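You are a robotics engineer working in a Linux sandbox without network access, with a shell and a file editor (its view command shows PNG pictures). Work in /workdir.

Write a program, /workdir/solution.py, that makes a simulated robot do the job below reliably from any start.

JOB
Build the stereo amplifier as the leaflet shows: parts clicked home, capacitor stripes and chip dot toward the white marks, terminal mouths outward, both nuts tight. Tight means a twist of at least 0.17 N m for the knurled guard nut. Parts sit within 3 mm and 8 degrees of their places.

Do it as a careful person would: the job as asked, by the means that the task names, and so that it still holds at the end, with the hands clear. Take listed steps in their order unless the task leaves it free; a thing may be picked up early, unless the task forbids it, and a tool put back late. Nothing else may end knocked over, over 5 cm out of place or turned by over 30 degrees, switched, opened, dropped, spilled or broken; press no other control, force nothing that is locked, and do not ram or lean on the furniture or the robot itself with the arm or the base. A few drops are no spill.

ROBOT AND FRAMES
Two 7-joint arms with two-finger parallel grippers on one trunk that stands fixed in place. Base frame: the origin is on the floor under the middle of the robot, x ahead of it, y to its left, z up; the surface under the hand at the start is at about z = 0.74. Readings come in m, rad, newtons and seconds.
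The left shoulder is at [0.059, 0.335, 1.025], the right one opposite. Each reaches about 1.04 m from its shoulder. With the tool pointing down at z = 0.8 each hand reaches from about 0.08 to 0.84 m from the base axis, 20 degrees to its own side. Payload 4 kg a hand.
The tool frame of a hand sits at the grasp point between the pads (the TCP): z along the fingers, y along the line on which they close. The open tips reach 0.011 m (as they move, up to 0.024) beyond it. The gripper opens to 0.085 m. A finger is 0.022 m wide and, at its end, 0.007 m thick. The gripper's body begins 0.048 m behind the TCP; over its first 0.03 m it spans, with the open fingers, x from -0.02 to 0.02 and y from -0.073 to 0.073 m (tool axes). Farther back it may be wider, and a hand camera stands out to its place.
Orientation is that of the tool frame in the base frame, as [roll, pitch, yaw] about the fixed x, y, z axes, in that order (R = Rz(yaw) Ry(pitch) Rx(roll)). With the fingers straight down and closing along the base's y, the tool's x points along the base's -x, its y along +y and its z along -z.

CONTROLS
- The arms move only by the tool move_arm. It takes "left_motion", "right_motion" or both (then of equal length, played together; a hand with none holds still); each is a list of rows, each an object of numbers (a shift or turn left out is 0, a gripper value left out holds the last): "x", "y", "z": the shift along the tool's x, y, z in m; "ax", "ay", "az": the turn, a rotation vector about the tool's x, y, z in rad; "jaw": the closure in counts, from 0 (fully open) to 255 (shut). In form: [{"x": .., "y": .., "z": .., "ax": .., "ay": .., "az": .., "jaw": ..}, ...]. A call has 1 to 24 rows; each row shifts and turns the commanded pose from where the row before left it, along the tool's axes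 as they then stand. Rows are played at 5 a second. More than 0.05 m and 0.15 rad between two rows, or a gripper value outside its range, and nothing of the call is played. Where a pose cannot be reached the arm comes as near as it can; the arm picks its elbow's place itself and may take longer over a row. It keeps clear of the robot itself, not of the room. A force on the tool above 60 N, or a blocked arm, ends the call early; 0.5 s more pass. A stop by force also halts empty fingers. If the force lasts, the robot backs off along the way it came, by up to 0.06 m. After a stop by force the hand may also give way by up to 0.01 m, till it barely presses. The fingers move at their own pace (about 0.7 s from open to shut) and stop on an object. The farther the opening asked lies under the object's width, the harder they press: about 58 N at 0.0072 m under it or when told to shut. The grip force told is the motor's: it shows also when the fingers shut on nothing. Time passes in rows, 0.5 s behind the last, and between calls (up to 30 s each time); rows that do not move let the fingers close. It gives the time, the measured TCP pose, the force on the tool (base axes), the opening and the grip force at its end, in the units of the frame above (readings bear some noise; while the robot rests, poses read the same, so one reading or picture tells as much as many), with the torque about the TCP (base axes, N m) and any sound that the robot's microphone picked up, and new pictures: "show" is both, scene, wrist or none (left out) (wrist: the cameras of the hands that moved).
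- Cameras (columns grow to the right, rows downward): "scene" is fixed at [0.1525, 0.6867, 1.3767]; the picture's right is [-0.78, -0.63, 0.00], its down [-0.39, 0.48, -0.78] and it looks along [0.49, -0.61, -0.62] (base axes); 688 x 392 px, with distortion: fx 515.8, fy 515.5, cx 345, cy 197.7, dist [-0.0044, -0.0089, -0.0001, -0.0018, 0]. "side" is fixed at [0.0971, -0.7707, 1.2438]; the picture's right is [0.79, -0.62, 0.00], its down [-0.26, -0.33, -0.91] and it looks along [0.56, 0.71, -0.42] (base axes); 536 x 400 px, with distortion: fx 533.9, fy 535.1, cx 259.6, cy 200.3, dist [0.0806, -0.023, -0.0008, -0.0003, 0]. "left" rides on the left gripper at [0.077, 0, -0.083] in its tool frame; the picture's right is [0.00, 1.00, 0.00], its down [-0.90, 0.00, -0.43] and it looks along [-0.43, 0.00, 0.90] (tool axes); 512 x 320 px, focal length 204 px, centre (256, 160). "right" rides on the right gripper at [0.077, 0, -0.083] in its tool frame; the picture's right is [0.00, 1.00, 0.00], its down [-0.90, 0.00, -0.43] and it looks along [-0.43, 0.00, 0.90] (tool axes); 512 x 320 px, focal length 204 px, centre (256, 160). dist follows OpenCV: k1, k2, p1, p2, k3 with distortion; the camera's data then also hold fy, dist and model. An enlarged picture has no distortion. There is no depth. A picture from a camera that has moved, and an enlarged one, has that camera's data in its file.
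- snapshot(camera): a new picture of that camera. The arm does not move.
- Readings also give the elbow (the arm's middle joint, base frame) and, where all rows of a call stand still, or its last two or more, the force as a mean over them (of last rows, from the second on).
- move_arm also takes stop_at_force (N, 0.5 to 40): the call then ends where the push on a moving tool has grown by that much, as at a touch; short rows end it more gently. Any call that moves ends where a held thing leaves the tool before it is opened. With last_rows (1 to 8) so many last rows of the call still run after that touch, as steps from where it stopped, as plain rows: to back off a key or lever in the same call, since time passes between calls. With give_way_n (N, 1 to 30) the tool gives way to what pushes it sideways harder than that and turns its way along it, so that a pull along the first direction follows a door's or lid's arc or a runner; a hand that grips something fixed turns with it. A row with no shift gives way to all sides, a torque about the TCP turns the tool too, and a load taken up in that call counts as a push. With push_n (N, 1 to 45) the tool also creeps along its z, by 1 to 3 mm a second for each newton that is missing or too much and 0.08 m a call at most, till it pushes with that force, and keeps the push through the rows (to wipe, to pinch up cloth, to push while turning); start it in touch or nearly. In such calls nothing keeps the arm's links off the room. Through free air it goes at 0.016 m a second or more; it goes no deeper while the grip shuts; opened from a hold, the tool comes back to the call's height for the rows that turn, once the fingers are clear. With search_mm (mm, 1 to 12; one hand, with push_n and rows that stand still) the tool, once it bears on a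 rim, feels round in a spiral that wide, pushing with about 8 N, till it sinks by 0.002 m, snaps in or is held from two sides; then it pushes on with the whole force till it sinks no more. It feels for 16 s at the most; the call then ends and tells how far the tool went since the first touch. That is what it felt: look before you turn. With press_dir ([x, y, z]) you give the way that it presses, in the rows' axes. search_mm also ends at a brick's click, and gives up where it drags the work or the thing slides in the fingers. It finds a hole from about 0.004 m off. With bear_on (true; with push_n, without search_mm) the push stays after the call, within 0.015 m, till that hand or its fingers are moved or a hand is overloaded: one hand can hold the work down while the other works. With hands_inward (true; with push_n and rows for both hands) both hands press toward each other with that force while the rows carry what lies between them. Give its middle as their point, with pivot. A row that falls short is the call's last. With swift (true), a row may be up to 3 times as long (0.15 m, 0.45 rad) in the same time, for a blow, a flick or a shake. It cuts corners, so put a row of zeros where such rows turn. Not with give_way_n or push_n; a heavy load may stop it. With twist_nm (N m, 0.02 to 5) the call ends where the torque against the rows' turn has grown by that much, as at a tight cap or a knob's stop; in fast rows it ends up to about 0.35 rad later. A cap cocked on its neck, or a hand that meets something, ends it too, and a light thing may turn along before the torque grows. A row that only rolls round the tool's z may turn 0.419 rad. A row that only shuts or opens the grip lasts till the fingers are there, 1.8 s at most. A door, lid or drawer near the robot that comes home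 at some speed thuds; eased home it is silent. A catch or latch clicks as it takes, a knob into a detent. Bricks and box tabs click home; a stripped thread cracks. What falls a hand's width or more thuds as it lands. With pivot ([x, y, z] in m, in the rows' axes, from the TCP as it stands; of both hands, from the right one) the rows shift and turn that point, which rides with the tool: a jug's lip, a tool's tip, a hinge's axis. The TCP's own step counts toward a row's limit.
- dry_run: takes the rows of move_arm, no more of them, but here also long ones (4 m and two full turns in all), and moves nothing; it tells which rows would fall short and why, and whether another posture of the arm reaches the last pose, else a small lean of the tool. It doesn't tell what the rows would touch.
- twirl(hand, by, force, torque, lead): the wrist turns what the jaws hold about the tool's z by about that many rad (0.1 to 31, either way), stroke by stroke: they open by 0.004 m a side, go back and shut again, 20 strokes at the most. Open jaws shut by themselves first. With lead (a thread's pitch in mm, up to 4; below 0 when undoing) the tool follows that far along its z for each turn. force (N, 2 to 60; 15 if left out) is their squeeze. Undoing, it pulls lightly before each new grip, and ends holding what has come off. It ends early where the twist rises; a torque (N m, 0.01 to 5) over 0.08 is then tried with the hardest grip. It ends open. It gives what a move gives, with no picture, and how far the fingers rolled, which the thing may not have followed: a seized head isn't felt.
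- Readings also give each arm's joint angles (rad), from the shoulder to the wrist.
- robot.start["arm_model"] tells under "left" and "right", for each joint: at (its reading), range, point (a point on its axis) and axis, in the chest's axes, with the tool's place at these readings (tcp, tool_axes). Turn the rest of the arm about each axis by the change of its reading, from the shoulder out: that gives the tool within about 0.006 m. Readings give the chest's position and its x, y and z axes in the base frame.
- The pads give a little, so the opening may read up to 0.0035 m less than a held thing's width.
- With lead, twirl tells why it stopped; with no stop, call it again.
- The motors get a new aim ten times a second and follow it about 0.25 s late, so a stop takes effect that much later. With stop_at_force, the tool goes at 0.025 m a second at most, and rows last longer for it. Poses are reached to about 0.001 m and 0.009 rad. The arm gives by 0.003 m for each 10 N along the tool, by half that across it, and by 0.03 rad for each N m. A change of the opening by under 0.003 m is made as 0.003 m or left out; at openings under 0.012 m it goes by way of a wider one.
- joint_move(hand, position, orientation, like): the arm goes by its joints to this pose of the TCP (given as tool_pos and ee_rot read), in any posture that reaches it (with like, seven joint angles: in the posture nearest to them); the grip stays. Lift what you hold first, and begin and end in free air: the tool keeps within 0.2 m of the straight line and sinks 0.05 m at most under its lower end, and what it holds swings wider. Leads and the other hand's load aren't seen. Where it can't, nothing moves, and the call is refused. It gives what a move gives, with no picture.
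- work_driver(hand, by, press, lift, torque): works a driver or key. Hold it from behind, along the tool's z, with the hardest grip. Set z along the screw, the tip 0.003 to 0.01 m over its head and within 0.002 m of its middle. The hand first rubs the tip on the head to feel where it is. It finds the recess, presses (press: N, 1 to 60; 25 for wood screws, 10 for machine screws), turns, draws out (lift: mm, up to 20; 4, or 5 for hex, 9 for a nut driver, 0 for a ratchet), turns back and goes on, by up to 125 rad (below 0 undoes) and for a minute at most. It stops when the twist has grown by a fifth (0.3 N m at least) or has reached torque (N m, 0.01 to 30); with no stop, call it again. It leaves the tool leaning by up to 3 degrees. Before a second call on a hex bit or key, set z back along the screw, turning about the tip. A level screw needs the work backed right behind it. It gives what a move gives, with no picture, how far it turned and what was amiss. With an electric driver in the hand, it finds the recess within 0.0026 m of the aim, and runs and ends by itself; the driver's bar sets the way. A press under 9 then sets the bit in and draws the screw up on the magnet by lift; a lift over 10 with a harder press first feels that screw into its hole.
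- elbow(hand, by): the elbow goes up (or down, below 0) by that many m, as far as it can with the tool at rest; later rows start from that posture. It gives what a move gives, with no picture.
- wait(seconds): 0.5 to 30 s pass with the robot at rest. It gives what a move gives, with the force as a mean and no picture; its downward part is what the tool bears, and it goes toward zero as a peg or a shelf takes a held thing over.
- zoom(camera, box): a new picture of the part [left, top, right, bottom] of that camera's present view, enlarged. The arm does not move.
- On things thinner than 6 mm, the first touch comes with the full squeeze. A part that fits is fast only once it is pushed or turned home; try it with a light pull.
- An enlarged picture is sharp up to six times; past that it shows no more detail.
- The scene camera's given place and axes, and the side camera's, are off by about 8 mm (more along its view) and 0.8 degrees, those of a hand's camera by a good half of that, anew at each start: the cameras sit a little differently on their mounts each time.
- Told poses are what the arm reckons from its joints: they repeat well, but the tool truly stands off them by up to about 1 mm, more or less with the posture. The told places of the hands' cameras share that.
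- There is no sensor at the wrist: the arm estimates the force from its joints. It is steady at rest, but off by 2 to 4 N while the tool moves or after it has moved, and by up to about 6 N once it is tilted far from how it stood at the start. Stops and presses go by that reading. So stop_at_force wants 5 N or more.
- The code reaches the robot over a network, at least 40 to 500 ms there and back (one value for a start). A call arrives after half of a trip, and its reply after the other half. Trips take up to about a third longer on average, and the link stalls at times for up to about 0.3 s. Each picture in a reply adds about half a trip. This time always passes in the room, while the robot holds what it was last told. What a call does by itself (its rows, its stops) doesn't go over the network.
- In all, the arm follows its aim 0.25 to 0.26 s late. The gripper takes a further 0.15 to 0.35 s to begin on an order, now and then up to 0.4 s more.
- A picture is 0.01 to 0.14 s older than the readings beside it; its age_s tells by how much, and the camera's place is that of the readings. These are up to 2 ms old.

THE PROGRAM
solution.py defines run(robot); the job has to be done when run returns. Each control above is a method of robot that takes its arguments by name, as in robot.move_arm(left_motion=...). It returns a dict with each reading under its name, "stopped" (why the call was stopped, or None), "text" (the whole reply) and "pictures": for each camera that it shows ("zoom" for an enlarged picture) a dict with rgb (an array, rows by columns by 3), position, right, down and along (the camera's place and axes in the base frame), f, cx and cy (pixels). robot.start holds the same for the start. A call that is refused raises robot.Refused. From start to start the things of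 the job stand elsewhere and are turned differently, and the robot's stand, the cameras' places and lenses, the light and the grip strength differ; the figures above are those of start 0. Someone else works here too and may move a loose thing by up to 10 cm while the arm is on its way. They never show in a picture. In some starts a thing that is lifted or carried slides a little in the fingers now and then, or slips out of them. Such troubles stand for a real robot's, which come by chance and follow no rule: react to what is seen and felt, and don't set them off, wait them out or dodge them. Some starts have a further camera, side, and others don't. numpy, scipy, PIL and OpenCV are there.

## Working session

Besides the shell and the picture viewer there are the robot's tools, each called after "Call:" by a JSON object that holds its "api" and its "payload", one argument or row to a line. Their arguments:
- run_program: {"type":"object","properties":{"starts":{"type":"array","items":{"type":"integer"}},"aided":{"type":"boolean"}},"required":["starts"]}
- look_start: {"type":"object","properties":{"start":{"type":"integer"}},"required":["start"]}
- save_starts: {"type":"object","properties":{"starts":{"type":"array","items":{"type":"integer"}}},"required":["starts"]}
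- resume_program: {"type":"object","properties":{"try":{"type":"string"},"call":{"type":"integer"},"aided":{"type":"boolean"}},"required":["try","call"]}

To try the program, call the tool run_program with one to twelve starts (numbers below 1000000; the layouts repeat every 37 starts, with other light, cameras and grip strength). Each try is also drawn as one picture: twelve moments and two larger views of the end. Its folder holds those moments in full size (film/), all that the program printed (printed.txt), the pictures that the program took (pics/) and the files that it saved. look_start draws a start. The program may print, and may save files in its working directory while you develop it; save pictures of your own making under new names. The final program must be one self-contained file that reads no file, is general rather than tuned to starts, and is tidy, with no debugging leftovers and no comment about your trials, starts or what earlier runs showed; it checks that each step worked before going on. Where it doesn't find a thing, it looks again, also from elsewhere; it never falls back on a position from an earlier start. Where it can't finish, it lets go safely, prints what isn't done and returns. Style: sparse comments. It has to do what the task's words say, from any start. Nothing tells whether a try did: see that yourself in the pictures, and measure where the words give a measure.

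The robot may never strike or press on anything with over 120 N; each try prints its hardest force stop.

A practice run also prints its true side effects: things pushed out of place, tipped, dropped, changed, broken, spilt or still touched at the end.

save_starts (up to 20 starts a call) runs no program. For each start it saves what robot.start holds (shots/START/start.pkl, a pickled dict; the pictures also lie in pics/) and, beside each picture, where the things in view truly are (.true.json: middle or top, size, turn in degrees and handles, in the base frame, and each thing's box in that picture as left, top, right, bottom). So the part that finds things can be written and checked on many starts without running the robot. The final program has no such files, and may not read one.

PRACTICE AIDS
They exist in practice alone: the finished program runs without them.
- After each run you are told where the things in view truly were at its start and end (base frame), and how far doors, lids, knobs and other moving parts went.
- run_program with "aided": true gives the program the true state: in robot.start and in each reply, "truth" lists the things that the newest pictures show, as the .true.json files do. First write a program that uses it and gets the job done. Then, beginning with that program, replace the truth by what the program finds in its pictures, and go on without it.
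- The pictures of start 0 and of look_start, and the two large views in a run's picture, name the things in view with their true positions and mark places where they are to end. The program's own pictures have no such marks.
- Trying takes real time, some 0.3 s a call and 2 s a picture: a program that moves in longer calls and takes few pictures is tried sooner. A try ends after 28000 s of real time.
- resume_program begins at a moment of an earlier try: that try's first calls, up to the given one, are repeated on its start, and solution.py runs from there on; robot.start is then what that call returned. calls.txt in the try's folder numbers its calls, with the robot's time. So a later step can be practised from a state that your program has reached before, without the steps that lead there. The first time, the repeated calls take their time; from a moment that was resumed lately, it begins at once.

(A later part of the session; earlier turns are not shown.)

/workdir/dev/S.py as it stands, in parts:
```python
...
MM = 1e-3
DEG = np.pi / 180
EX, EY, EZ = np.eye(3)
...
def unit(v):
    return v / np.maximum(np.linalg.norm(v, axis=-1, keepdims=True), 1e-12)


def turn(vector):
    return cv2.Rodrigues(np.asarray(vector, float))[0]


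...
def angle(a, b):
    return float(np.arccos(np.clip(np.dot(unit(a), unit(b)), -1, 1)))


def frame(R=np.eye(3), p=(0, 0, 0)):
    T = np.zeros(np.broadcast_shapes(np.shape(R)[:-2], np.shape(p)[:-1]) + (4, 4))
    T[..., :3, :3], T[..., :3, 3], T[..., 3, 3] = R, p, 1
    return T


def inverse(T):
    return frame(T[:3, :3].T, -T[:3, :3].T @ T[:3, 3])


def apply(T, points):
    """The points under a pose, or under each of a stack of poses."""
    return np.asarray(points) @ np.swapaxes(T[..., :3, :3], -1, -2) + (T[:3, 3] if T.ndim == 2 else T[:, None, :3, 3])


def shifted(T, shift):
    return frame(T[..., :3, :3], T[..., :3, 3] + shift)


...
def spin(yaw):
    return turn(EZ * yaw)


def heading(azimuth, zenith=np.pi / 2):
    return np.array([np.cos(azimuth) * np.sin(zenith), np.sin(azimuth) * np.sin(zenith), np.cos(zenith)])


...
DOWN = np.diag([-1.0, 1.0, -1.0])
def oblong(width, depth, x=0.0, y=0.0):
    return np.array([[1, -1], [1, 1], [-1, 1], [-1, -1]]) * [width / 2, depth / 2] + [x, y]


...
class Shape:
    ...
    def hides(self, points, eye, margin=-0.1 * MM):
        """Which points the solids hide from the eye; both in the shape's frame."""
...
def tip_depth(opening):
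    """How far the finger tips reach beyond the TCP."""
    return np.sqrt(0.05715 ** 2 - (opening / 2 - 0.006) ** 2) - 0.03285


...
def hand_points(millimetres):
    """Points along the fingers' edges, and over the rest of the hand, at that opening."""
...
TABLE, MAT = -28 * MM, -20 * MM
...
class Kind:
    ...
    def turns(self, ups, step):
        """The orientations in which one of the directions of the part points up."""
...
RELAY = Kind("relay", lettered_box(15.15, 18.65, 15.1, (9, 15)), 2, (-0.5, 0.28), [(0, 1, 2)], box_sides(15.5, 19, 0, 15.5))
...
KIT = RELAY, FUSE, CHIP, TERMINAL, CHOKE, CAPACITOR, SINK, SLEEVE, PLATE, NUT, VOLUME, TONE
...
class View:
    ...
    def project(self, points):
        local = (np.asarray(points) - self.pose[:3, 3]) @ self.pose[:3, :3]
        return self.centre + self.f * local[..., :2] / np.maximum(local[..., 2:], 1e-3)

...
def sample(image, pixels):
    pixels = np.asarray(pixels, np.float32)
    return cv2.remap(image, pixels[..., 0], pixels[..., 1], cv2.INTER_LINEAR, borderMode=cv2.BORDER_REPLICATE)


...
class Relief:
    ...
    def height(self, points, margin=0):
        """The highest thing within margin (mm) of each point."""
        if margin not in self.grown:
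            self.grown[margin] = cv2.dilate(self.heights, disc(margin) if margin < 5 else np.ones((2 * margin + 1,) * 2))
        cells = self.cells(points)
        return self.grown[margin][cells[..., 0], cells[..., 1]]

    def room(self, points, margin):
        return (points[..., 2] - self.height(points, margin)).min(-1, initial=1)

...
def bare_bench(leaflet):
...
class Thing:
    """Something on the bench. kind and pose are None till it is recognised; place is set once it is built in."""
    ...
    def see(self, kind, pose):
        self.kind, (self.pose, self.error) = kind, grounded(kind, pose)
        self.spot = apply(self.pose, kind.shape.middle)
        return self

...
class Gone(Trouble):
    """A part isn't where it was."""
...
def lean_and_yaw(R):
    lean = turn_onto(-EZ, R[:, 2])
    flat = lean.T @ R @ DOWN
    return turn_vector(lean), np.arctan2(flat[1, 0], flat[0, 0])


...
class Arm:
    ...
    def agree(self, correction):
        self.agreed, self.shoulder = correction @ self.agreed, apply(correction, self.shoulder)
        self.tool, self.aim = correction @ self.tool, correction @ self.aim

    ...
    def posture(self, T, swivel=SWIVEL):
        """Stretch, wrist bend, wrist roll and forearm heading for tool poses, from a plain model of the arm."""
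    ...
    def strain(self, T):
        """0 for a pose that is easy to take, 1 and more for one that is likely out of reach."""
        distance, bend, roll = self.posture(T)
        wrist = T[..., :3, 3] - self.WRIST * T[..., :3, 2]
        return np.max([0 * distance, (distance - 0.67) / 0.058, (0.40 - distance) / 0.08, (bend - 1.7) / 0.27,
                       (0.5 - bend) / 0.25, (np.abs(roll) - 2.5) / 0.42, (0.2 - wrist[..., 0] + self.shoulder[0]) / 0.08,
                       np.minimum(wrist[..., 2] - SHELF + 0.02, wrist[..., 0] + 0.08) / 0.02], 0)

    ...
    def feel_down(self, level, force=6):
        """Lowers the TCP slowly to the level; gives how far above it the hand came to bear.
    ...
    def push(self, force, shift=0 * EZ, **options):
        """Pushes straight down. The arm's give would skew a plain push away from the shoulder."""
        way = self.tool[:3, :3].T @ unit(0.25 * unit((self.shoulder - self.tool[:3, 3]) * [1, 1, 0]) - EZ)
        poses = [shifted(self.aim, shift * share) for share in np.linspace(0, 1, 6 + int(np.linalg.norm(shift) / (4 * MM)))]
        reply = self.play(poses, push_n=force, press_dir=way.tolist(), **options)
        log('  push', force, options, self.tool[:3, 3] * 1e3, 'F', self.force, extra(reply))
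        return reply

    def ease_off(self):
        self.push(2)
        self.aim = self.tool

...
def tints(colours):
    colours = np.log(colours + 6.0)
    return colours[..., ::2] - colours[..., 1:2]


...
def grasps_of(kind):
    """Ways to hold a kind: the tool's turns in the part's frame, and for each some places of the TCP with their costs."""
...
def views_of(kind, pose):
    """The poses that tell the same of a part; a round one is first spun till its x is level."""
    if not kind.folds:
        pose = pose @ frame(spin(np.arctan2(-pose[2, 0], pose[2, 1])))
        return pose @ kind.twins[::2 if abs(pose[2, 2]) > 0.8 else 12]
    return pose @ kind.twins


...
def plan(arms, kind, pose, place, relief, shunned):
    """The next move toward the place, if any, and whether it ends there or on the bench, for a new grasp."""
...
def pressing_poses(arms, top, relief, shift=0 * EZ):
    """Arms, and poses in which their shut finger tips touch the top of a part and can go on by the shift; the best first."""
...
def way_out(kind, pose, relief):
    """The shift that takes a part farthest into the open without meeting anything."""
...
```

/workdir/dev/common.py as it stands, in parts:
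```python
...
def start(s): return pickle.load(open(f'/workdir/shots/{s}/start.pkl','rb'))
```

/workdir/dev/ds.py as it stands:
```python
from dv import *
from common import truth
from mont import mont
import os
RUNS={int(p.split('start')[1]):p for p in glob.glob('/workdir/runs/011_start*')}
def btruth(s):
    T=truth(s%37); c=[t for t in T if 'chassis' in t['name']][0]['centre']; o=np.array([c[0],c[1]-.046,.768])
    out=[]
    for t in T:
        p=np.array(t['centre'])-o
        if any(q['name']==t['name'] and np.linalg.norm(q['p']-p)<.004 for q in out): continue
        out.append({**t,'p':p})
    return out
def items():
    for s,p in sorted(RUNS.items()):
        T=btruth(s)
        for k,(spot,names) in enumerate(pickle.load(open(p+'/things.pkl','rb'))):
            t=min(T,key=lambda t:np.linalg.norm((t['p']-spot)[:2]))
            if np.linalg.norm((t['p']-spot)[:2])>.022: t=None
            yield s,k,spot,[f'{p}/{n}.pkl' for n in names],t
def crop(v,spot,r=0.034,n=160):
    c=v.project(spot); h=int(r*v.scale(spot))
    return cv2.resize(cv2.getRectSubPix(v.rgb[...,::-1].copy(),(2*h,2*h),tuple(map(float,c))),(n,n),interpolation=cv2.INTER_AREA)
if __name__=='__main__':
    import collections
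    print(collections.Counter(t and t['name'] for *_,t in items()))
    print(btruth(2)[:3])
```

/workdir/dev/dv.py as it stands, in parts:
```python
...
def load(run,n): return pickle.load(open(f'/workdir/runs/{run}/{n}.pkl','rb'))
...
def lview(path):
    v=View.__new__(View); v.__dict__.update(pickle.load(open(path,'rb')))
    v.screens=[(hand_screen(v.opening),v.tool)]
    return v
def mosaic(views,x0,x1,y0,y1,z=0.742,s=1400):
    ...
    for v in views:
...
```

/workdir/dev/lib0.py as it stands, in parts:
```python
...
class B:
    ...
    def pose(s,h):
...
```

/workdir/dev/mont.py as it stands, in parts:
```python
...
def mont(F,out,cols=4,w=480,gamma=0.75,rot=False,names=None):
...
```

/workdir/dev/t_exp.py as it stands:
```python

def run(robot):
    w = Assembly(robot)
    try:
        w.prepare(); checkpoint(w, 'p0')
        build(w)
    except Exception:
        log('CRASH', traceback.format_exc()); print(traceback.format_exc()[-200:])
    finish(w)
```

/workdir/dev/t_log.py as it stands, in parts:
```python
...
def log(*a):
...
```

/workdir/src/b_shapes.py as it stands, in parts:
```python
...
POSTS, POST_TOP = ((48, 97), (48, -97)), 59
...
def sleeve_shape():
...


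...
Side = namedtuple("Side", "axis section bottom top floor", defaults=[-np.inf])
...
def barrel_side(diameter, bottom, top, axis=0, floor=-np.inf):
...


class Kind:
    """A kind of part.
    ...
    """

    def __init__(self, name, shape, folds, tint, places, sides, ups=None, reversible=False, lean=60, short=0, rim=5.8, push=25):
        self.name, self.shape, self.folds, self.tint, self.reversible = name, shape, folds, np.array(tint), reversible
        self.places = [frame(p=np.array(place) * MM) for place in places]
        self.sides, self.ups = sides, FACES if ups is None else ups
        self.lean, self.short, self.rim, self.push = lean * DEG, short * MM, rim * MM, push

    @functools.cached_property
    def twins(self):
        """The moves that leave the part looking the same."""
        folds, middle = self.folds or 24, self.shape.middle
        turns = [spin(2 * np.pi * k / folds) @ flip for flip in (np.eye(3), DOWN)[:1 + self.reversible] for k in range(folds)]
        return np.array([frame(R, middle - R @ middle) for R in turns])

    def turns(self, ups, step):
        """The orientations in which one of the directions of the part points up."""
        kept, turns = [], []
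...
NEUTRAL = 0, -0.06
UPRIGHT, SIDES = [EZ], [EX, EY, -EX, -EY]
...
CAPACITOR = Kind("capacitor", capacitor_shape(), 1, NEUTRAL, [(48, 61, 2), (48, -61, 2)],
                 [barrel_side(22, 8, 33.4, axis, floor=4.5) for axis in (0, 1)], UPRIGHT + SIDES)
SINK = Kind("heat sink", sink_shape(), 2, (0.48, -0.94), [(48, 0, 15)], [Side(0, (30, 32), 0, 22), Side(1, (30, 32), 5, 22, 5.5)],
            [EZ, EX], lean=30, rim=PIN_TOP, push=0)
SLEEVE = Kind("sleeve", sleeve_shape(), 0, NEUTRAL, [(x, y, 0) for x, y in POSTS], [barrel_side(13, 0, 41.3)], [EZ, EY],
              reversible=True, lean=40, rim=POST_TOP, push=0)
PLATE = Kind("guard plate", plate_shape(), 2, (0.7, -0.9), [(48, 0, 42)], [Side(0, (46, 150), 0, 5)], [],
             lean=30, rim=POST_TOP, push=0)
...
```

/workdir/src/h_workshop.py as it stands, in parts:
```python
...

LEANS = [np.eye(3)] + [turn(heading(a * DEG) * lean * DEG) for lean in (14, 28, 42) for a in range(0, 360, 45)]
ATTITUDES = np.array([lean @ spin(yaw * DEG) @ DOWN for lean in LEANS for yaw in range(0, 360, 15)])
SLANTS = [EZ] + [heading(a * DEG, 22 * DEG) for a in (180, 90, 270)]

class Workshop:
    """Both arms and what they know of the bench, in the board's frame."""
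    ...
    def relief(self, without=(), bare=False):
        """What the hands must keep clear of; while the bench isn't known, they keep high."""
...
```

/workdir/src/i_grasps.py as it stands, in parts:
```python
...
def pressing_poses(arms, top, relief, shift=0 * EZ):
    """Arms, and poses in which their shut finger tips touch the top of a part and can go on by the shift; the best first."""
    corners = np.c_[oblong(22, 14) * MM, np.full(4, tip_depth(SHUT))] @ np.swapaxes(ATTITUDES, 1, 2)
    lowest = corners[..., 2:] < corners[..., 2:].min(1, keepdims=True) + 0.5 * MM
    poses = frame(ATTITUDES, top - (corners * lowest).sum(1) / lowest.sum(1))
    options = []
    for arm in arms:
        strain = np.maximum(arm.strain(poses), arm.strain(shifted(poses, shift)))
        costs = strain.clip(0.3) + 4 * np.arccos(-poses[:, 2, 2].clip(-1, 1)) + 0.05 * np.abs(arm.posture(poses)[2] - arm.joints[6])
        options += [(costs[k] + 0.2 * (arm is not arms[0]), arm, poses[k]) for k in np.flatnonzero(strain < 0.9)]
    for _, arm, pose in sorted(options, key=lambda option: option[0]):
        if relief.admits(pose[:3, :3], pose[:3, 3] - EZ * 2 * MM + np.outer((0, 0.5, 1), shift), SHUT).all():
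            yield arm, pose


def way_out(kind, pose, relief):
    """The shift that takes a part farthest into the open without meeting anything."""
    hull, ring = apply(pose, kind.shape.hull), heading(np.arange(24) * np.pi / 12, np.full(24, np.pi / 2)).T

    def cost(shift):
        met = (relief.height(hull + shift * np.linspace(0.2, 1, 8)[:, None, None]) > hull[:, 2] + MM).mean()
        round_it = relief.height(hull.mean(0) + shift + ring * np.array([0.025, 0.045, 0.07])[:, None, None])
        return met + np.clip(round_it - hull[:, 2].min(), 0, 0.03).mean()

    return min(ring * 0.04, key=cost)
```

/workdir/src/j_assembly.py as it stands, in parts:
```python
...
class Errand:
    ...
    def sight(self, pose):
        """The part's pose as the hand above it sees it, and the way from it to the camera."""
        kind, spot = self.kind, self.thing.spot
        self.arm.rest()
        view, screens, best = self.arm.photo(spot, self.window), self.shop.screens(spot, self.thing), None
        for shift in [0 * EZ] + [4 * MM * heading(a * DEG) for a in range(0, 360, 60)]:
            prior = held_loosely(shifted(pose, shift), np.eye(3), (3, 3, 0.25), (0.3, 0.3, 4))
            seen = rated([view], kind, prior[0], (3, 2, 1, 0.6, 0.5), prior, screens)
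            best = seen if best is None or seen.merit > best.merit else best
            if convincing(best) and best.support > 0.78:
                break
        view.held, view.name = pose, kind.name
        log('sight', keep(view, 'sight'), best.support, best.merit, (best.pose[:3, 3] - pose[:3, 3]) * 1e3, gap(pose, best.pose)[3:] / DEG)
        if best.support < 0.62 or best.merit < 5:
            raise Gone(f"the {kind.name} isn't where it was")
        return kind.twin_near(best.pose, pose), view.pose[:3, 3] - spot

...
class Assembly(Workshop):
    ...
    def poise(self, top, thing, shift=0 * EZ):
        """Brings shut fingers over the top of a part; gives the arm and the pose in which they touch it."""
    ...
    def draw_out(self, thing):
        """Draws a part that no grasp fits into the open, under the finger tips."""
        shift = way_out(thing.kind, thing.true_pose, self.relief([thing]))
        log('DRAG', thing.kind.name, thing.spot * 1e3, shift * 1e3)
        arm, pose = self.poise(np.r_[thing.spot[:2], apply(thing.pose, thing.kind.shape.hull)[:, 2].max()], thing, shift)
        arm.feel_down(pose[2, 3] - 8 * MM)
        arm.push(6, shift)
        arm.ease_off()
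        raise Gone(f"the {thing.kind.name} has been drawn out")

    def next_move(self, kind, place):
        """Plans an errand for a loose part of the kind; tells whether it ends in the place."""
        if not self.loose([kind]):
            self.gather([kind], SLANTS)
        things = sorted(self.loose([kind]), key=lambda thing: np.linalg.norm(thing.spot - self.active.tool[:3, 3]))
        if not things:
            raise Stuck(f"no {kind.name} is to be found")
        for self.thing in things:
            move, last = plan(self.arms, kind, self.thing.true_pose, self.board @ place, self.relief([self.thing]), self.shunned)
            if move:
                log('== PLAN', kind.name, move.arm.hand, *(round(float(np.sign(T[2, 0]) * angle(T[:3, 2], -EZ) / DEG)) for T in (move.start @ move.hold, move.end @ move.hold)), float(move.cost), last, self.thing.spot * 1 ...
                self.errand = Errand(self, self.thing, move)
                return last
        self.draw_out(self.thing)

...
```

View /tmp/a.png

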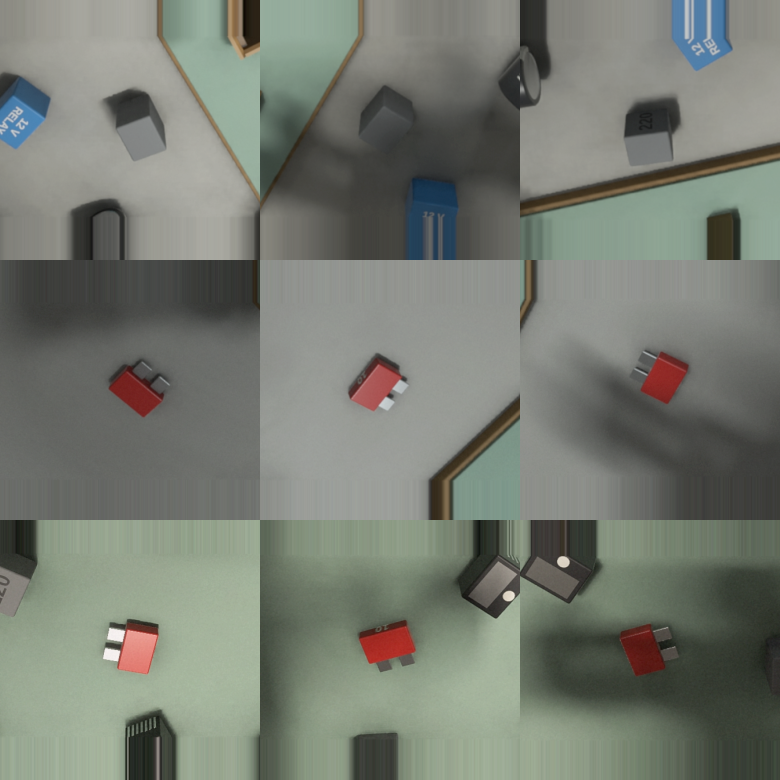

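```bash
cd /workdir/dev; cat > q.py <<'E'
from evalrec import *
KN={k.name:k for k in KIT}
np.set_printoptions(precision=2)
D={}
R=pickle.load(open('poses.pkl','rb'))
I={(s,k):F for s,k,spot,F,t in items()}
for r in R:
    if r[4]<.64 or (r[5]<24 and r[2]!='fuse'): continue
    kind=KN[r[2]]; pose=r[3]; P,N,_=kind.shape.skin
    for f in I[r[0],r[1]]:
        v=lview(f); eye=apply(inverse(pose),v.pose[:3,3]); sh=(unit(eye-P)*N).sum(1)>.2; sh[sh]=~kind.shape.hides(P[sh],eye)
        D.setdefault(kind.name,[]).append(np.median(tints(sample(v.rgb,v.project(apply(pose,P[sh]))[None])[0]),0))
for n,T in D.items():
    T=np.array(T); t=KN[n].tint; u=unit(t); a=T@u; b=T@[u[1],-u[0]]
    print(n,len(T),t,'along',np.percentile(a/np.linalg.norm(t),[0,5,50,95,100]),'across',np.percentile(b,[0,5,50,95,100]), 'abs',np.percentile(np.linalg.norm(T-t,axis=1),[50,95,100]))
for s,k in((4,7),(27,7)):
    spot=[x[2] for x in items() if x[:2]==(s,k)][0]
    for f in I[s,k]:
        v=lview(f); t=tints(cv2.blur(v.rgb,(5,5))); m=t[...,0]>.5; print(s,np.median(t[m],0),np.median(v.rgb[m],0))
E
python3 q.py; grep -n "tint" ../src/*.py | cut -c1-170
```

```text
choke 72 [ 0.   -0.06] along [-1.02 -0.78  0.65  2.34  2.64] across [-0.07 -0.05  0.02  0.1   0.13] abs [0.06 0.13 0.16]
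capacitor 84 [ 0.   -0.06] along [-0.76 -0.4   0.91  2.36  3.38] across [-0.09 -0.07  0.    0.09  0.15] abs [0.05 0.13 0.16]
relay 36 [-0.5   0.28] along [0.65 0.68 0.99 1.32 1.39] across [-0.08 -0.07 -0.01  0.07  0.07] abs [0.08 0.21 0.22]
heat sink 39 [ 0.48 -0.94] along [0.76 0.78 0.94 1.09 1.15] across [-0.18 -0.17 -0.01  0.09  0.14] abs [0.12 0.25 0.3 ]
fuse 36 [ 1.26 -0.1 ] along [0.07 0.55 1.01 1.15 1.21] across [-0.1  -0.05 -0.    0.07  0.1 ] abs [0.11 0.58 1.18]
chip 39 [ 0.   -0.06] along [-0.57 -0.26  0.9   2.78  3.48] across [-0.07 -0.05  0.01  0.12  0.17] abs [0.05 0.14 0.18]
sleeve 66 [ 0.   -0.06] along [0.66 0.93 1.63 2.97 3.21] across [-0.08 -0.06  0.    0.06  0.08] abs [0.05 0.12 0.15]
tone knob 72 [ 0.   -0.06] along [-1.33 -0.41  0.47  1.58  2.09] across [-0.08 -0.06  0.    0.05  0.09] abs [0.06 0.1  0.16]
terminal 75 [-0.62 -0.51] along [0.56 0.79 1.05 1.24 1.27] across [-0.11 -0.06  0.02  0.08  0.11] abs [0.11 0.22 0.35]
volume knob 48 [ 0.   -0.06] along [-0.89 -0.23  0.61  1.3   1.9 ] across [-0.09 -0.06 -0.01  0.04  0.06] abs [0.05 0.1  0.13]
nut 72 [ 0.2  -0.84] along [0.35 0.69 1.04 1.19 1.2 ] across [-0.08 -0.06 -0.03  0.07  0.12] abs [0.08 0.28 0.57]
4 [ 1.31 -0.07] [97. 21. 20.]
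4 [ 0.79 -0.01] [154.  64.  63.]
4 [ 1.36 -0.07] [119.  26.  24.]
27 [ 0.65 -0.09] [222. 112. 101.]
27 [ 1.51 -0.19] [150.  28.  23.]
27 [ 1.28 -0.19] [69. 16. 12.]
../src/b_shapes.py:212:    def __init__(self, name, shape, folds, tint, places, sides, ups=None, reversible=False, lean=60, short=0, rim=5.8, push=25):
../src/b_shapes.py:213:        self.name, self.shape, self.folds, self.tint, self.reversible = name, shape, folds, np.array(tint), reversible
../src/f_survey.py:29:    stain = np.linalg.norm(tints(cv2.GaussianBlur(view.rgb, (0, 0), 1)) - PLATE.tint, axis=-1)
../src/f_survey.py:33:def tints(colours):
../src/f_survey.py:92:Patch = namedtuple("Patch", "points width length cut tint")
../src/f_survey.py:135:    tint = np.log(image / light[..., None])
../src/f_survey.py:144:            stain[region] = np.linalg.norm(tint[region] - np.median(tint[region], 0), axis=1)
../src/g_recognise.py:38:        self.tints = tints(sample(cv2.blur(view.rgb, (5, 5)), view.project(middles[[floor, floor + 7, floor + 15]])).reshape(-1, 3))
../src/g_recognise.py:66:    """How much speaks for a fit: edges where the part has them, none where it is plain, and its tint."""
../src/g_recognise.py:87:    stain = np.linalg.norm(np.median(tints(np.array(colours)), 0) - kind.tint) if colours else 1
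../src/g_recognise.py:115:        if max((np.linalg.norm(scan.tints - kind.tint, axis=1) < 0.27).sum() for scan in scans) > 60:
../src/h_workshop.py:185:                    log('changed', keep(view, 'again') if 0 else '', patch.points.mean(0) * 1e3, patch.width, patch.length, float(patch.tint))
../src/h_workshop.py:186:                    self.note_thing(patch, 2.6 - 4 * min(patch.tint, 0.4) + (patch.width < 13))
../src/h_workshop.py:192:            if patch.width > 65 and patch.tint > 0.3 or patch.cut and abs(spot[1] - 0.04) > 0.485 and patch.length > 60:
```

```bash
cd /workdir; python3 - <<'E'
p='src/b_shapes.py'; s=open(p).read()
s=s.replace('''    @functools.cached_property
    def twins(self):''','''    def off_tint(self, tints):
        """How far tints are from the part's own, which glare washes out."""
        depth = np.clip(tints @ self.tint / (self.tint @ self.tint), 0.55, 1.2)
        return np.linalg.norm(tints - depth[..., None] * self.tint, axis=-1)

    @functools.cached_property
    def twins(self):''')
open(p,'w').write(s)
p='src/g_recognise.py'; s=open(p).read()
s=s.replace("np.linalg.norm(np.median(tints(np.array(colours)), 0) - kind.tint) if colours else 1","kind.off_tint(np.median(tints(np.array(colours)), 0)) if colours else 1")
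s=s.replace("(np.linalg.norm(scan.tints - kind.tint, axis=1) < 0.27).sum()","(kind.off_tint(scan.tints) < 0.24).sum()")
open(p,'w').write(s)
p='src/j_assembly.py'; s=open(p).read()
s=s.replace("if best.support < 0.62 or best.merit < 5:","if best.support < (0.62 if best.merit > 5 else 0.8):")
open(p,'w').write(s)
E
cd dev; python3 build.py t_log.py t_exp.py
cat > evalplan.py <<'E'
from evalrec import *
from common import start
KN={k.name:k for k in KIT}
def scene(s):
    class Rb: pass
    rb=Rb(); rb.start=start(s); w=Workshop(rb); leaf,ag=pickle.load(open(RUNS[s]+'/frames.pkl','rb'))
    for a,g in zip(w.arms,ag): a.agree(g)
    w.leaflet=leaf; w.bench=bare_bench(leaf); w.wary=False
    for r in sorted([r for r in pickle.load(open('poses.pkl','rb')) if r[0]==s and r[4]>.64 and r[5]>24],key=lambda r:-r[5]):
        if all(np.linalg.norm(r[3][:3,3]-q.pose[:3,3])>.01 for q in w.things): w.things.append(Thing(None).see(KN[r[2]],r[3]))
    t=Thing(None).see(PLATE,frame(p=[.1354,.046,-.0075])); w.things.append(t)
    return w
def job(s):
    w=scene(s); out=[]; t0=time.process_time()
    for kind in KIT:
        for place in kind.places:
            c=[t for t in w.things if t.kind is kind and t.place is None]
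            if not c: out.append(kind.name+' MISSING'); continue
            t=c[0]; txt=kind.name[:4]
            for n in range(4):
                m,last=plan(w.arms,kind,t.true_pose,place,w.relief([t]),[])
                if not m:
                    sh=way_out(kind,t.true_pose,w.relief([t])); top=np.r_[t.spot[:2],apply(t.pose,kind.shape.hull)[:,2].max()]
                    P=list(pressing_poses(w.arms,top,w.relief([t]),sh)); txt+=f' DRAG{t.spot*1e3}{sh*1e3}{len(P)}'; t.see(kind,shifted(t.true_pose,sh)); continue
                a,b=m.start@m.hold,m.end@m.hold
                sg=lambda T:np.sign(T[2,0])*angle(T[:3,2],-EZ)/DEG
                txt+=' %s%.0f>%.0f(%.1f)'%(m.arm.hand[0].upper(),sg(a),sg(b),m.cost)
                t.see(kind,m.end)
                if last: break
            t.place=place; t.pose=place; t.error=0; t.spot=apply(place,kind.shape.middle)
            P=list(itertools.islice(pressing_poses(w.arms,apply(place,EZ*kind.shape.high[2]),w.relief([t])),30))
            if len(P)<30: txt+=f' P{len(P)}'
            out.append(txt)
    return f'{s} [{time.process_time()-t0:.0f}s] '+' | '.join(out)
if __name__=='__main__':
    for r in Pool(2).map(job,[int(a) for a in sys.argv[1:]] or sorted(RUNS),1): print(r)
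E
time python3 evalplan.py
```

```text
2 [23s] rela L-0>0(1.8) | fuse R16>-10(4.4) L60>-30(8.9) | chip R0>0(1.7) | term R10>10(1.8) R50>-40(4.8) | term R-0>-0(1.6) R60>-30(4.6) | chok L0>0(2.0) | chok L50>-40(6.5) | capa L-30>60(3.4) R0>0(2.1) | capa L-40>50(3.3) R0>0(2.1) | heat L-10>-10(1.9) | slee R0>0(2.3) | slee R0>0(2.3) P22 | guar R10>10(2.5) | nut R0>0(3.1) | nut R0>0(3.0) P22 | volu R-0>0(2.2) | tone R0>0(2.3) | tone R0>0(2.3)
4 [23s] rela L20>20(2.3) | fuse L40>-50(13.9) | chip L-30>-30(4.6) | term R10>10(1.9) R50>-40(4.7) | term R-13>-20(2.4) R60>-30(4.4) | chok L-0>0(2.1) | chok L-10>-10(2.5) | capa L0>0(1.8) R-40>50(4.8) | capa L-30>60(3.1) R0>0(2.1) | heat R0>0(1.6) | slee R10>10(2.4) | slee R0>0(2.2) P22 | guar R30>30(6.8) | nut R0>0(5.0) | nut R-30>60(6.7) R0>0(3.0) P22 | volu R0>0(2.2) | tone R10>10(2.6) | tone R0>0(2.3)
5 [32s] rela L-0>0(1.9) | fuse L50>-40(11.3) | chip R-40>50(4.3) L0>0(1.8) | term R0>-0(1.7) R50>-40(4.7) | term R60>-30(4.4) | chok L-0>0(1.8) | chok L-0>0(1.8) | capa L40>-50(3.8) L0>0(2.1) | capa L55>-20(4.9) | heat L-0>0(1.6) | slee L0>0(2.2) P22 | slee R0>0(2.3) | guar L0>0(1.8) | nut R10>10(3.1) L0>0(3.0) P22 | nut R0>0(3.1) | volu R0>0(2.2) | tone L10>10(2.6) | tone R10>10(2.6)
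6 [34s] rela DRAG[302. 324. -20.][ 0. 40.  0.]0 L40>40(4.5) | fuse R40>-50(12.4) | chip L0>0(1.8) | term R0>-0(1.6) R50>-40(4.7) | term R-0>-0(1.6) R60>-30(4.4) | chok L0>0(1.8) | chok L-0>0(1.8) | capa L-0>0(1.8) R60>-30(4.5) | capa R50>-40(6.1) | heat L0>0(1.7) | slee L10>10(2.4) P22 | slee R10>10(2.4) P22 | guar L20>20(4.9) | nut R-43>10(3.7) L0>0(3.0) P22 | nut R0>0(4.8) P21 | volu R30>30(3.4) L0>0(2.2) | tone L0>0(2.3) | tone R-0>0(2.3)
9 [34s] rela L-10>-10(2.0) R50>-40(4.9) | fuse R40>-50(13.3) | chip L0>0(1.7) | term R-30>60(7.4) | term R-20>-20(2.0) R60>-30(4.7) | chok L0>0(1.8) | chok L20>20(2.9) | capa L-40>50(3.4) L0>0(2.1) | capa DRAG[186.8 215.1 -13.2][ 0. 40.  0.]168 DRAG[186.8 255.1 -13.2][10.4 38.6  0. ]136 DRAG[197.2 293.7 -13.2][20.  34.6  0. ]103 L-8>-20(2.7) | heat L9>0(1.7) | slee L10>10(2.4) P22 | sleeve MISSING | guar L0>0(1.9) | nut R0>0(3.0) L0>0(3.0) P22 | nut R0>0(3.0) | volu R0>0(2.3) | tone R0>0(2.3) | tone R20>20(3.1)
10 [17s] rela L0>0(1.7) | fuse L-10>-10(4.1) L60>-30(9.0) | chip L0>0(1.7) | term R50>-40(4.7) | term R50>-40(5.1) | chok L-10>-10(2.1) | chok L0>0(1.8) | capa L-20>-20(4.3) R-40>50(4.8) | capa L0>0(1.8) R60>-30(4.2) | heat L-30>-30(3.0) | slee R10>10(2.4) | slee R0>0(2.2) | guar L10>10(2.4) | nut R0>0(3.0) L0>0(3.0) P22 | nut R-0>0(3.0) | volu R10>10(2.5) | tone R0>0(2.3) | tone R0>0(2.4)
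14 [22s] rela L0>0(1.7) | fuse L-0>0(3.2) L60>-30(8.3) | chip L10>10(2.2) | term R50>-40(4.8) | term R50>-40(9.5) | chok L-0>0(1.9) | chok L0>0(1.8) | capa L-30>60(3.2) L0>0(2.1) | capa L-30>60(3.2) R-10>-10(2.3) | heat L0>0(1.7) | slee R20>20(2.9) P22 | slee R20>20(3.0) P22 | guar L20>20(5.1) | nut R10>10(3.1) L0>0(3.0) P22 | nut R-30>60(5.2) R0>0(3.3) P21 | volu R-0>0(2.2) | tone R10>10(2.6) | tone R-0>0(2.3)
21 [28s] rela L-19>10(2.0) | fuse L-0>0(3.6) R60>-30(8.5) | chip L0>0(1.7) | term R-10>-10(1.8) R50>-40(4.7) | term R60>-30(3.6) R60>-30(4.4) | chok L-0>0(1.8) | chok L-0>0(1.8) | capa L-40>50(3.5) L0>0(2.1) | capa L10>10(2.1) R40>-50(5.1) | heat L0>0(1.6) | slee R20>20(2.8) P22 | slee R0>0(2.3) | guar L0>0(2.0) | nut R0>0(3.0) L0>0(3.0) P22 | nut R0>0(3.0) | volu L0>0(2.3) | tone R-0>0(2.3) | tone R-26>60(4.4) L0>0(2.3)
25 [22s] rela L0>0(1.7) | fuse L-0>0(3.2) L60>-30(8.9) | chip L0>0(1.7) | term R-30>60(7.6) | term R-10>-10(1.8) R50>-40(4.7) | chok L0>0(1.8) | chok L0>0(1.8) | capa L-0>-0(1.8) L50>-40(4.8) | capa L64>-10(4.5) | heat L-0>0(1.7) | slee L0>0(2.2) P22 | slee R0>0(2.2) | guar L0>0(2.1) | nut R60>-30(6.1) L-30>60(5.2) L0>0(3.0) P22 | nut R0>0(3.0) | volu R10>10(2.8) | tone R0>0(2.3) | tone R0>0(2.3)
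26 [34s] rela L0>0(1.8) | fuse L-40>50(12.4) | chip L-10>-10(2.6) | term R-0>-0(1.6) R50>-40(4.7) | term R-30>60(4.2) R50>-40(4.7) | chok L0>0(1.8) | chok L10>10(2.1) | capa L19>-10(2.4) R-40>50(4.8) | capa R50>-50(8.2) | heat R-9>0(1.8) | slee R10>10(2.5) P22 | slee R20>20(2.9) P22 | guar L30>30(7.5) | nut R10>10(3.1) L0>0(3.3) P22 | nut R0>0(3.0) P22 | volu R0>0(2.2) | tone R0>0(2.3) | tone R10>10(2.6)
27 [16s] rela L0>0(1.7) | fuse L-0>0(3.2) L60>-30(8.9) | chip L-0>0(1.7) | term R-40>50(5.7) | term R-10>-10(2.0) | chok L0>0(1.8) | chok L-0>0(1.8) | capa L-0>0(2.1) R60>-30(4.4) | capa L50>-40(5.6) R0>0(2.1) | heat L0>0(1.6) | slee L10>10(2.4) | sleeve MISSING | guar L10>10(2.4) | nut R0>0(3.0) L0>0(3.0) P22 | nut R0>0(3.0) | volu R-20>-20(4.0) | tone R0>0(2.3) | tone R10>40(3.2) L0>0(2.3)
34 [20s] rela R-0>0(1.7) | fuse L-40>50(12.9) | chip L-10>-10(2.1) | term R50>-40(5.2) | term R-20>-20(2.1) R-40>50(5.7) | chok L10>10(2.1) | chok L20>20(2.6) | capa L-30>60(3.4) R0>0(2.1) | capa L-40>50(3.3) R0>0(2.1) | heat L-10>-10(1.9) | slee R0>0(2.3) | slee L50>-40(7.3) P22 | guar R10>10(2.5) | nut R0>0(3.1) | nut R0>0(3.1) P22 | volu R-0>0(2.2) | tone L0>0(2.3) | tone L-0>0(2.3)
real	2m36.372s
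user	5m2.706s
sys	0m2.698s
```

```bash
cd /workdir/dev; cat > q.py <<'E'
from evalplan import *
T=[]
for s in (6,9):
    w=scene(s); vs=[lview(f) for f in sorted(glob.glob(RUNS[s]+'/sv_*.pkl'))]
    im=mosaic(vs,0,.4,.1,.5,MAT,1200).copy(); T.append(im)
    r=w.relief(); j,i=np.meshgrid(np.arange(480),np.arange(480)); X=np.stack([.4-(i+.5)/1200,.5-(j+.5)/1200],-1)
    T.append(cv2.applyColorMap(np.clip((r.height(X)-TABLE)*2500,0,255).astype(np.uint8),cv2.COLORMAP_JET))
    print(s,w.leaflet[:3,3],[a.shoulder for a in w.arms])
    for t in w.things:
        if t.spot[0]>.15 and t.spot[1]>.15: print(t.kind.name,t.spot*1e3,(t.pose[:3,:3]*100).round().tolist())
mont(T,'/tmp/a.png',2,480,.8)
E
python3 q.py
```

```text
6 [ 0.2  0.1 -0. ] [array([-0.6,  0.3,  0.3]), array([-0.6, -0.4,  0.3])]
relay [302. 324. -20.] [[42.0, -91.0, -0.0], [91.0, 42.0, 0.0], [-0.0, -0.0, 100.0]]
9 [ 0.2  0.  -0. ] [array([-0.5,  0.3,  0.3]), array([-0.5, -0.4,  0.3])]
relay [195.  303.1 -17.6] [[47.0, -0.0, 88.0], [88.0, -0.0, -47.0], [0.0, 100.0, 0.0]]
capacitor [186.8 215.1 -13.2] [[6.0, -92.0, -38.0], [19.0, 38.0, -90.0], [98.0, -1.0, 20.0]]
choke [240.1 333.3 -20. ] [[78.0, -63.0, -0.0], [63.0, 78.0, -0.0], [0.0, -0.0, 100.0]]
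```

View /tmp/a.png

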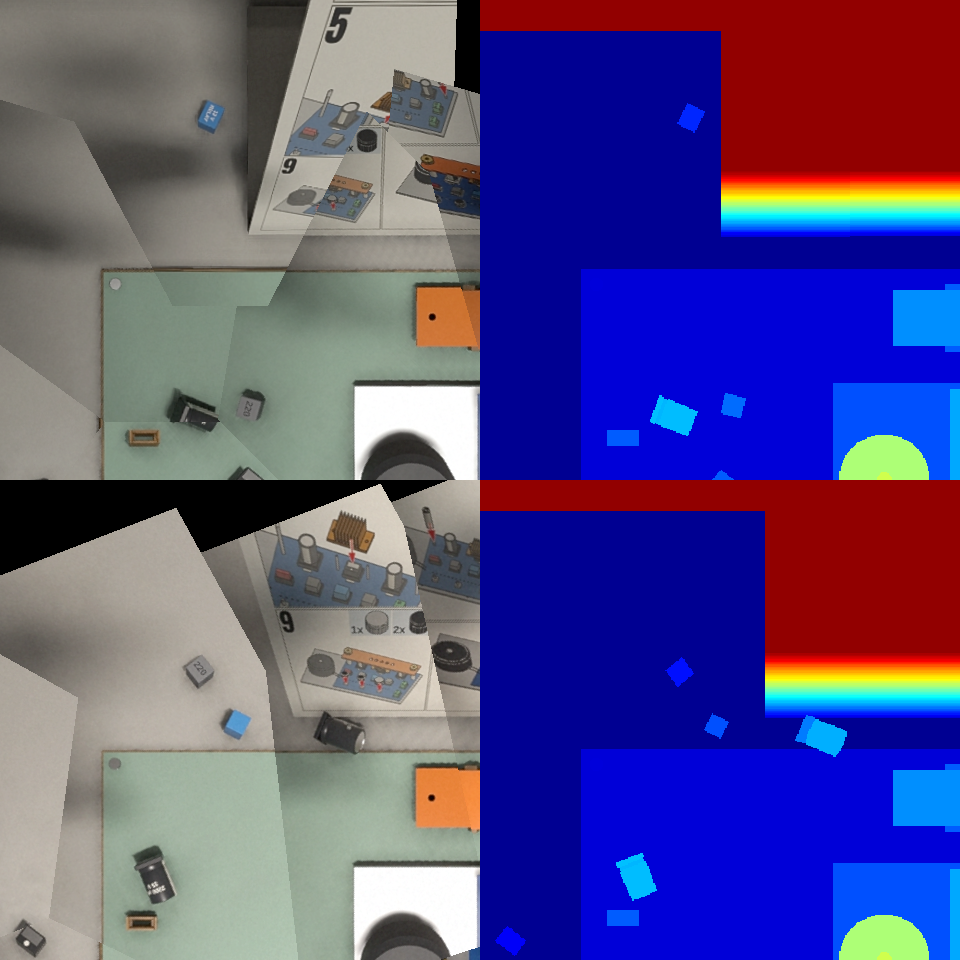

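```bash
cd /workdir; python3 - <<'E'
p='src/b_shapes.py'; s=open(p).read()
s=s.replace('''[barrel_side(22, 8, 33.4, axis, floor=4.5) for axis in (0, 1)], UPRIGHT + SIDES)''','''[barrel_side(22, 8, 33.4, axis, floor=4.5) for axis in (0, 1)] + [Side(2, (16, 16), 0, 33.8)], UPRIGHT + SIDES)''')
s=s.replace('''SLEEVE = Kind("sleeve", sleeve_shape(), 0, NEUTRAL, [(x, y, 0) for x, y in POSTS], [barrel_side(13, 0, 41.3)], [EZ, EY],
              reversible=True,''','''SLEEVE = Kind("sleeve", sleeve_shape(), 0, NEUTRAL, [(x, y, 0) for x, y in POSTS],
              [barrel_side(13, 0, 41.3), Side(2, (10, 10), 0, 41.3)], [EZ, EY], reversible=True,''')
open(p,'w').write(s)
p='src/h_workshop.py'; s=open(p).read()
s=s.replace('''LEANS = [np.eye(3)] + [turn(heading(a * DEG) * lean * DEG) for lean in (14, 28, 42) for a in range(0, 360, 45)]
ATTITUDES = np.array([lean @ spin(yaw * DEG) @ DOWN for lean in LEANS for yaw in range(0, 360, 15)])
''','''def attitudes(leans, ways):
    """Turns of the tool: straight down, and leaning by some degrees in so many ways."""
    leans = [np.eye(3)] + [turn(heading(2 * np.pi * k / ways) * lean * DEG) for lean in leans for k in range(ways)]
    return np.array([lean @ spin(yaw * DEG) @ DOWN for lean in leans for yaw in range(0, 360, 15)])


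ATTITUDES, FINE_ATTITUDES = attitudes((14, 28, 42), 8), attitudes((12, 24, 36, 48), 24)
''')
open(p,'w').write(s)
p='src/i_grasps.py'; s=open(p).read()
s=s.replace("np.swapaxes(ATTITUDES, 1, 2)","np.swapaxes(FINE_ATTITUDES, 1, 2)").replace("poses = frame(ATTITUDES, top","poses = frame(FINE_ATTITUDES, top")
open(p,'w').write(s)
E
cd dev; python3 build.py t_log.py t_exp.py; time python3 evalplan.py 6 9 34 10
```

```text
6 [44s] rela DRAG[302. 324. -20.][ 0. 40.  0.]0 L40>40(4.5) | fuse R40>-50(12.4) | chip L0>0(1.8) | term R0>-0(1.6) R50>-40(4.7) | term R-0>-0(1.6) R60>-30(4.4) | chok L0>0(1.8) | chok L-0>0(1.8) | capa L-0>0(1.8) R60>-30(4.5) | capa R50>-40(6.1) | heat L0>0(1.7) | slee L10>10(2.4) P22 | slee R10>10(2.4) P22 | guar L20>20(4.9) | nut R-43>10(3.7) L0>0(3.0) P22 | nut R0>0(4.8) P21 | volu R30>30(3.4) L0>0(2.2) | tone L0>0(2.3) | tone R-0>0(2.3)
9 [41s] rela L-10>-10(2.0) R50>-40(4.9) | fuse R40>-50(13.3) | chip L0>0(1.7) | term R-30>60(7.4) | term R-20>-20(2.0) R60>-30(4.7) | chok L0>0(1.8) | chok L20>20(2.9) | capa L-40>50(3.4) L0>0(2.1) | capa L52>-40(3.8) L-40>50(5.4) | heat L9>0(1.7) | slee L10>10(2.4) P22 | sleeve MISSING | guar L0>0(1.9) | nut R0>0(3.0) L0>0(3.0) P22 | nut R0>0(3.0) | volu R0>0(2.3) | tone R0>0(2.3) | tone R20>20(3.1)
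34 [24s] rela R-0>0(1.7) | fuse L-40>50(12.9) | chip L-10>-10(2.1) | term R50>-40(5.2) | term R-20>-20(2.1) R-40>50(5.7) | chok L10>10(2.1) | chok L20>20(2.6) | capa L-30>60(3.4) R0>0(2.1) | capa L-40>50(3.3) R0>0(2.1) | heat L-10>-10(1.9) | slee R0>0(2.3) | slee L50>-40(7.3) P22 | guar R10>10(2.5) | nut R0>0(3.1) | nut R0>0(3.1) P22 | volu R-0>0(2.2) | tone L0>0(2.3) | tone L-0>0(2.3)
10 [22s] rela L0>0(1.7) | fuse L-10>-10(4.1) L60>-30(9.0) | chip L0>0(1.7) | term R50>-40(4.7) | term R50>-40(5.1) | chok L-10>-10(2.1) | chok L0>0(1.8) | capa L20>20(2.0) R60>-30(4.4) | capa L0>0(1.8) R60>-30(4.2) | heat L-30>-30(3.0) | slee R10>10(2.4) | slee R0>0(2.2) | guar L10>10(2.4) | nut R0>0(3.0) L0>0(3.0) P22 | nut R-0>0(3.0) | volu R10>10(2.5) | tone R0>0(2.3) | tone R0>0(2.4)
real	1m7.788s
user	2m11.319s
sys	0m1.086s
```

```bash
cd /workdir/dev; cat > q.py <<'E'
from evalplan import *
np.set_printoptions(precision=2)
w=scene(6); t=[t for t in w.things if t.kind is RELAY][0]; r=w.relief([t]); a=w.arms[0]; print(a.shoulder*1e3,w.leaflet[:3,3]*1e3,t.error)
top=np.r_[t.spot[:2],apply(t.pose,RELAY.shape.hull)[:,2].max()]
A=attitudes((24,30,36,42,48,54,60),36); corners=np.c_[oblong(22,14)*MM,np.full(4,tip_depth(0))]@np.swapaxes(A,1,2)
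lowest=corners[...,2:]<corners[...,2:].min(1,keepdims=True)+.5*MM
P=frame(A,top-(corners*lowest).sum(1)/lowest.sum(1)); st=a.strain(P); f,b=hand_points(0); out=[]
for k in np.flatnonzero(st<1.0):
    T=P[k]; m=max([m for m in (0,2,4,6,9,12) if r.room(apply(T,b),m)>4*MM]+[-1])
    out.append((m,st[k],angle(T[:3,2],-EZ)/DEG,np.degrees(np.arctan2(-T[1,2],-T[0,2])),lean_and_yaw(T[:3,:3])[1]/DEG,a.posture(T)[0]))
out.sort(key=lambda o:(-o[0],o[1])); print(np.array(out[:14]))
G=grasps_of(RELAY); out=[]
for pose in views_of(RELAY,t.true_pose):
  for g in range(len(G.turns)):
    T=pose@frame(G.turns[g],G.spots[g].mean(0))
    if a.strain(T)<1.05 and T[2,2]<-.3 and abs(T[2,1])<.3:
        f,b=hand_points(round(G.widths[g]/MM+7))
        m=max([m for m in (0,2,4,6,9,12) for s in G.spots[g][np.isfinite(G.costs[g])][::5] if r.room(apply(pose@frame(G.turns[g],s),b),m)>4*MM]+[-1])
        out.append((m,a.strain(T),angle(T[:3,2],-EZ)/DEG,np.degrees(np.arctan2(-T[1,2],-T[0,2])),T[2,0]))
out.sort(key=lambda o:(-o[0],o[1])); print(np.array(out[:14]))
E
python3 q.py
```

```text
[-561.45  281.51  257.29] [205.89  83.54 -24.87] 0.00028292119041604686
[[  12.      0.3    60.    140.    -90.      0.69]
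 [  12.      0.33   54.    140.   -120.      0.69]
 [  12.      0.38   54.    140.   -105.      0.69]
 [  12.      0.43   54.    140.     90.      0.69]
 [  12.      0.43   54.    140.    -90.      0.69]
 [  12.      0.53   60.    140.     90.      0.69]
 [  12.      0.56   48.    140.     75.      0.7 ]
 [  12.      0.56   48.    140.   -105.      0.7 ]
 [  12.      0.61   48.    140.     90.      0.71]
 [  12.      0.61   48.    140.    -90.      0.71]
 [  12.      0.62   54.    140.   -135.      0.71]
 [  12.      0.69   54.    140.     75.      0.69]
 [  12.      0.79   48.    140.   -135.      0.72]
 [   9.      0.     54.    150.   -120.      0.66]]
[[ -1.     0.    70.   154.86  -0.94]
 [ -1.     0.    70.   154.86  -0.94]
 [ -1.     0.01  60.   154.86  -0.87]
 [ -1.     0.01  60.   154.86   0.87]
 [ -1.     0.01  60.   154.86   0.87]
 [ -1.     0.01  60.   154.86  -0.87]
 [ -1.     0.23  40.   154.86  -0.64]
 [ -1.     0.23  40.   154.86   0.64]
 [ -1.     0.23  40.   154.86   0.64]
 [ -1.     0.23  40.   154.86  -0.64]
 [ -1.     0.24  70.   154.86   0.94]
 [ -1.     0.24  70.   154.86   0.94]
 [ -1.     0.3   50.   154.86   0.77]
 [ -1.     0.3   50.   154.86  -0.77]]
```

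```bash
cd /workdir; python3 - <<'E'
p='src/h_workshop.py'; s=open(p).read()
s=s.replace("attitudes((12, 24, 36, 48), 24)","attitudes((14, 28, 42, 54), 24)")
open(p,'w').write(s)
p='src/i_grasps.py'; s=open(p).read()
s=s.replace('''def way_out(kind, pose, relief):
    """The shift that takes a part farthest into the open without meeting anything."""''','''def ways_out(kind, pose, relief):
    """Shifts that take a part into the open and toward the board without meeting anything, the best first."""''')
s=s.replace('''        return met + np.clip(round_it - hull[:, 2].min(), 0, 0.03).mean()

    return min(ring * 0.04, key=cost)''','''        return met + np.clip(round_it - hull[:, 2].min(), 0, 0.03).mean() + 0.04 * np.linalg.norm(hull.mean(0) + shift + 0.1 * EX)

    return sorted(ring * 0.04, key=cost)''')
open(p,'w').write(s)
p='src/j_assembly.py'; s=open(p).read()
old=s[s.index("        shift = way_out("):s.index("    def next_move(")]
new='''        top = np.r_[thing.spot[:2], apply(thing.pose, thing.kind.shape.hull)[:, 2].max()]
        for shift in ways_out(thing.kind, thing.true_pose, self.relief([thing]))[:8]:
            with contextlib.suppress(OutOfReach):
                log('DRAG', thing.kind.name, thing.spot * 1e3, shift * 1e3)
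                arm, pose = self.poise(top, thing, shift)
                arm.feel_down(pose[2, 3] - 8 * MM)
                arm.push(6, shift)
                arm.ease_off()
                raise Gone(f"the {thing.kind.name} has been drawn out")
        raise Gone(f"the fingers can't get at the {thing.kind.name}")

'''
s=s.replace(old,new)
open(p,'w').write(s)
p='dev/evalplan.py'; s=open(p).read()
s=s.replace("sh=way_out(kind,t.true_pose,w.relief([t]))","sh=ways_out(kind,t.true_pose,w.relief([t]))[0]")
open(p,'w').write(s)
E
cd dev; python3 build.py t_log.py t_exp.py; python3 lint.py; time python3 evalplan.py 6
```

```text
unused globals ['_calls', 'restore', 'run']
unused methods []
unused attrs []
long lines [927, 1007, 1504, 1529, 1581, 1645, 1681, 1889, 1921, 1944, 1977, 2056, 2141, 2233, 2234, 2239, 2241, 2244, 2249] lines 2272
6 [44s] rela DRAG[302. 324. -20.][-10.4  38.6   0. ]8 L40>40(4.4) | fuse R40>-50(12.4) | chip L0>0(1.8) | term R0>-0(1.6) R50>-40(4.7) | term R-0>-0(1.6) R60>-30(4.4) | chok L0>0(1.8) | chok L-0>0(1.8) | capa L-0>0(1.8) R60>-30(4.5) | capa R50>-40(6.1) | heat L0>0(1.7) | slee L10>10(2.4) P22 | slee R10>10(2.4) P22 | guar L20>20(4.9) | nut R-43>10(3.7) L0>0(3.0) P22 | nut R0>0(4.8) P21 | volu R30>30(3.4) L0>0(2.2) | tone L0>0(2.3) | tone R-0>0(2.3)
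real	0m45.024s
user	0m44.772s
sys	0m0.332s
```

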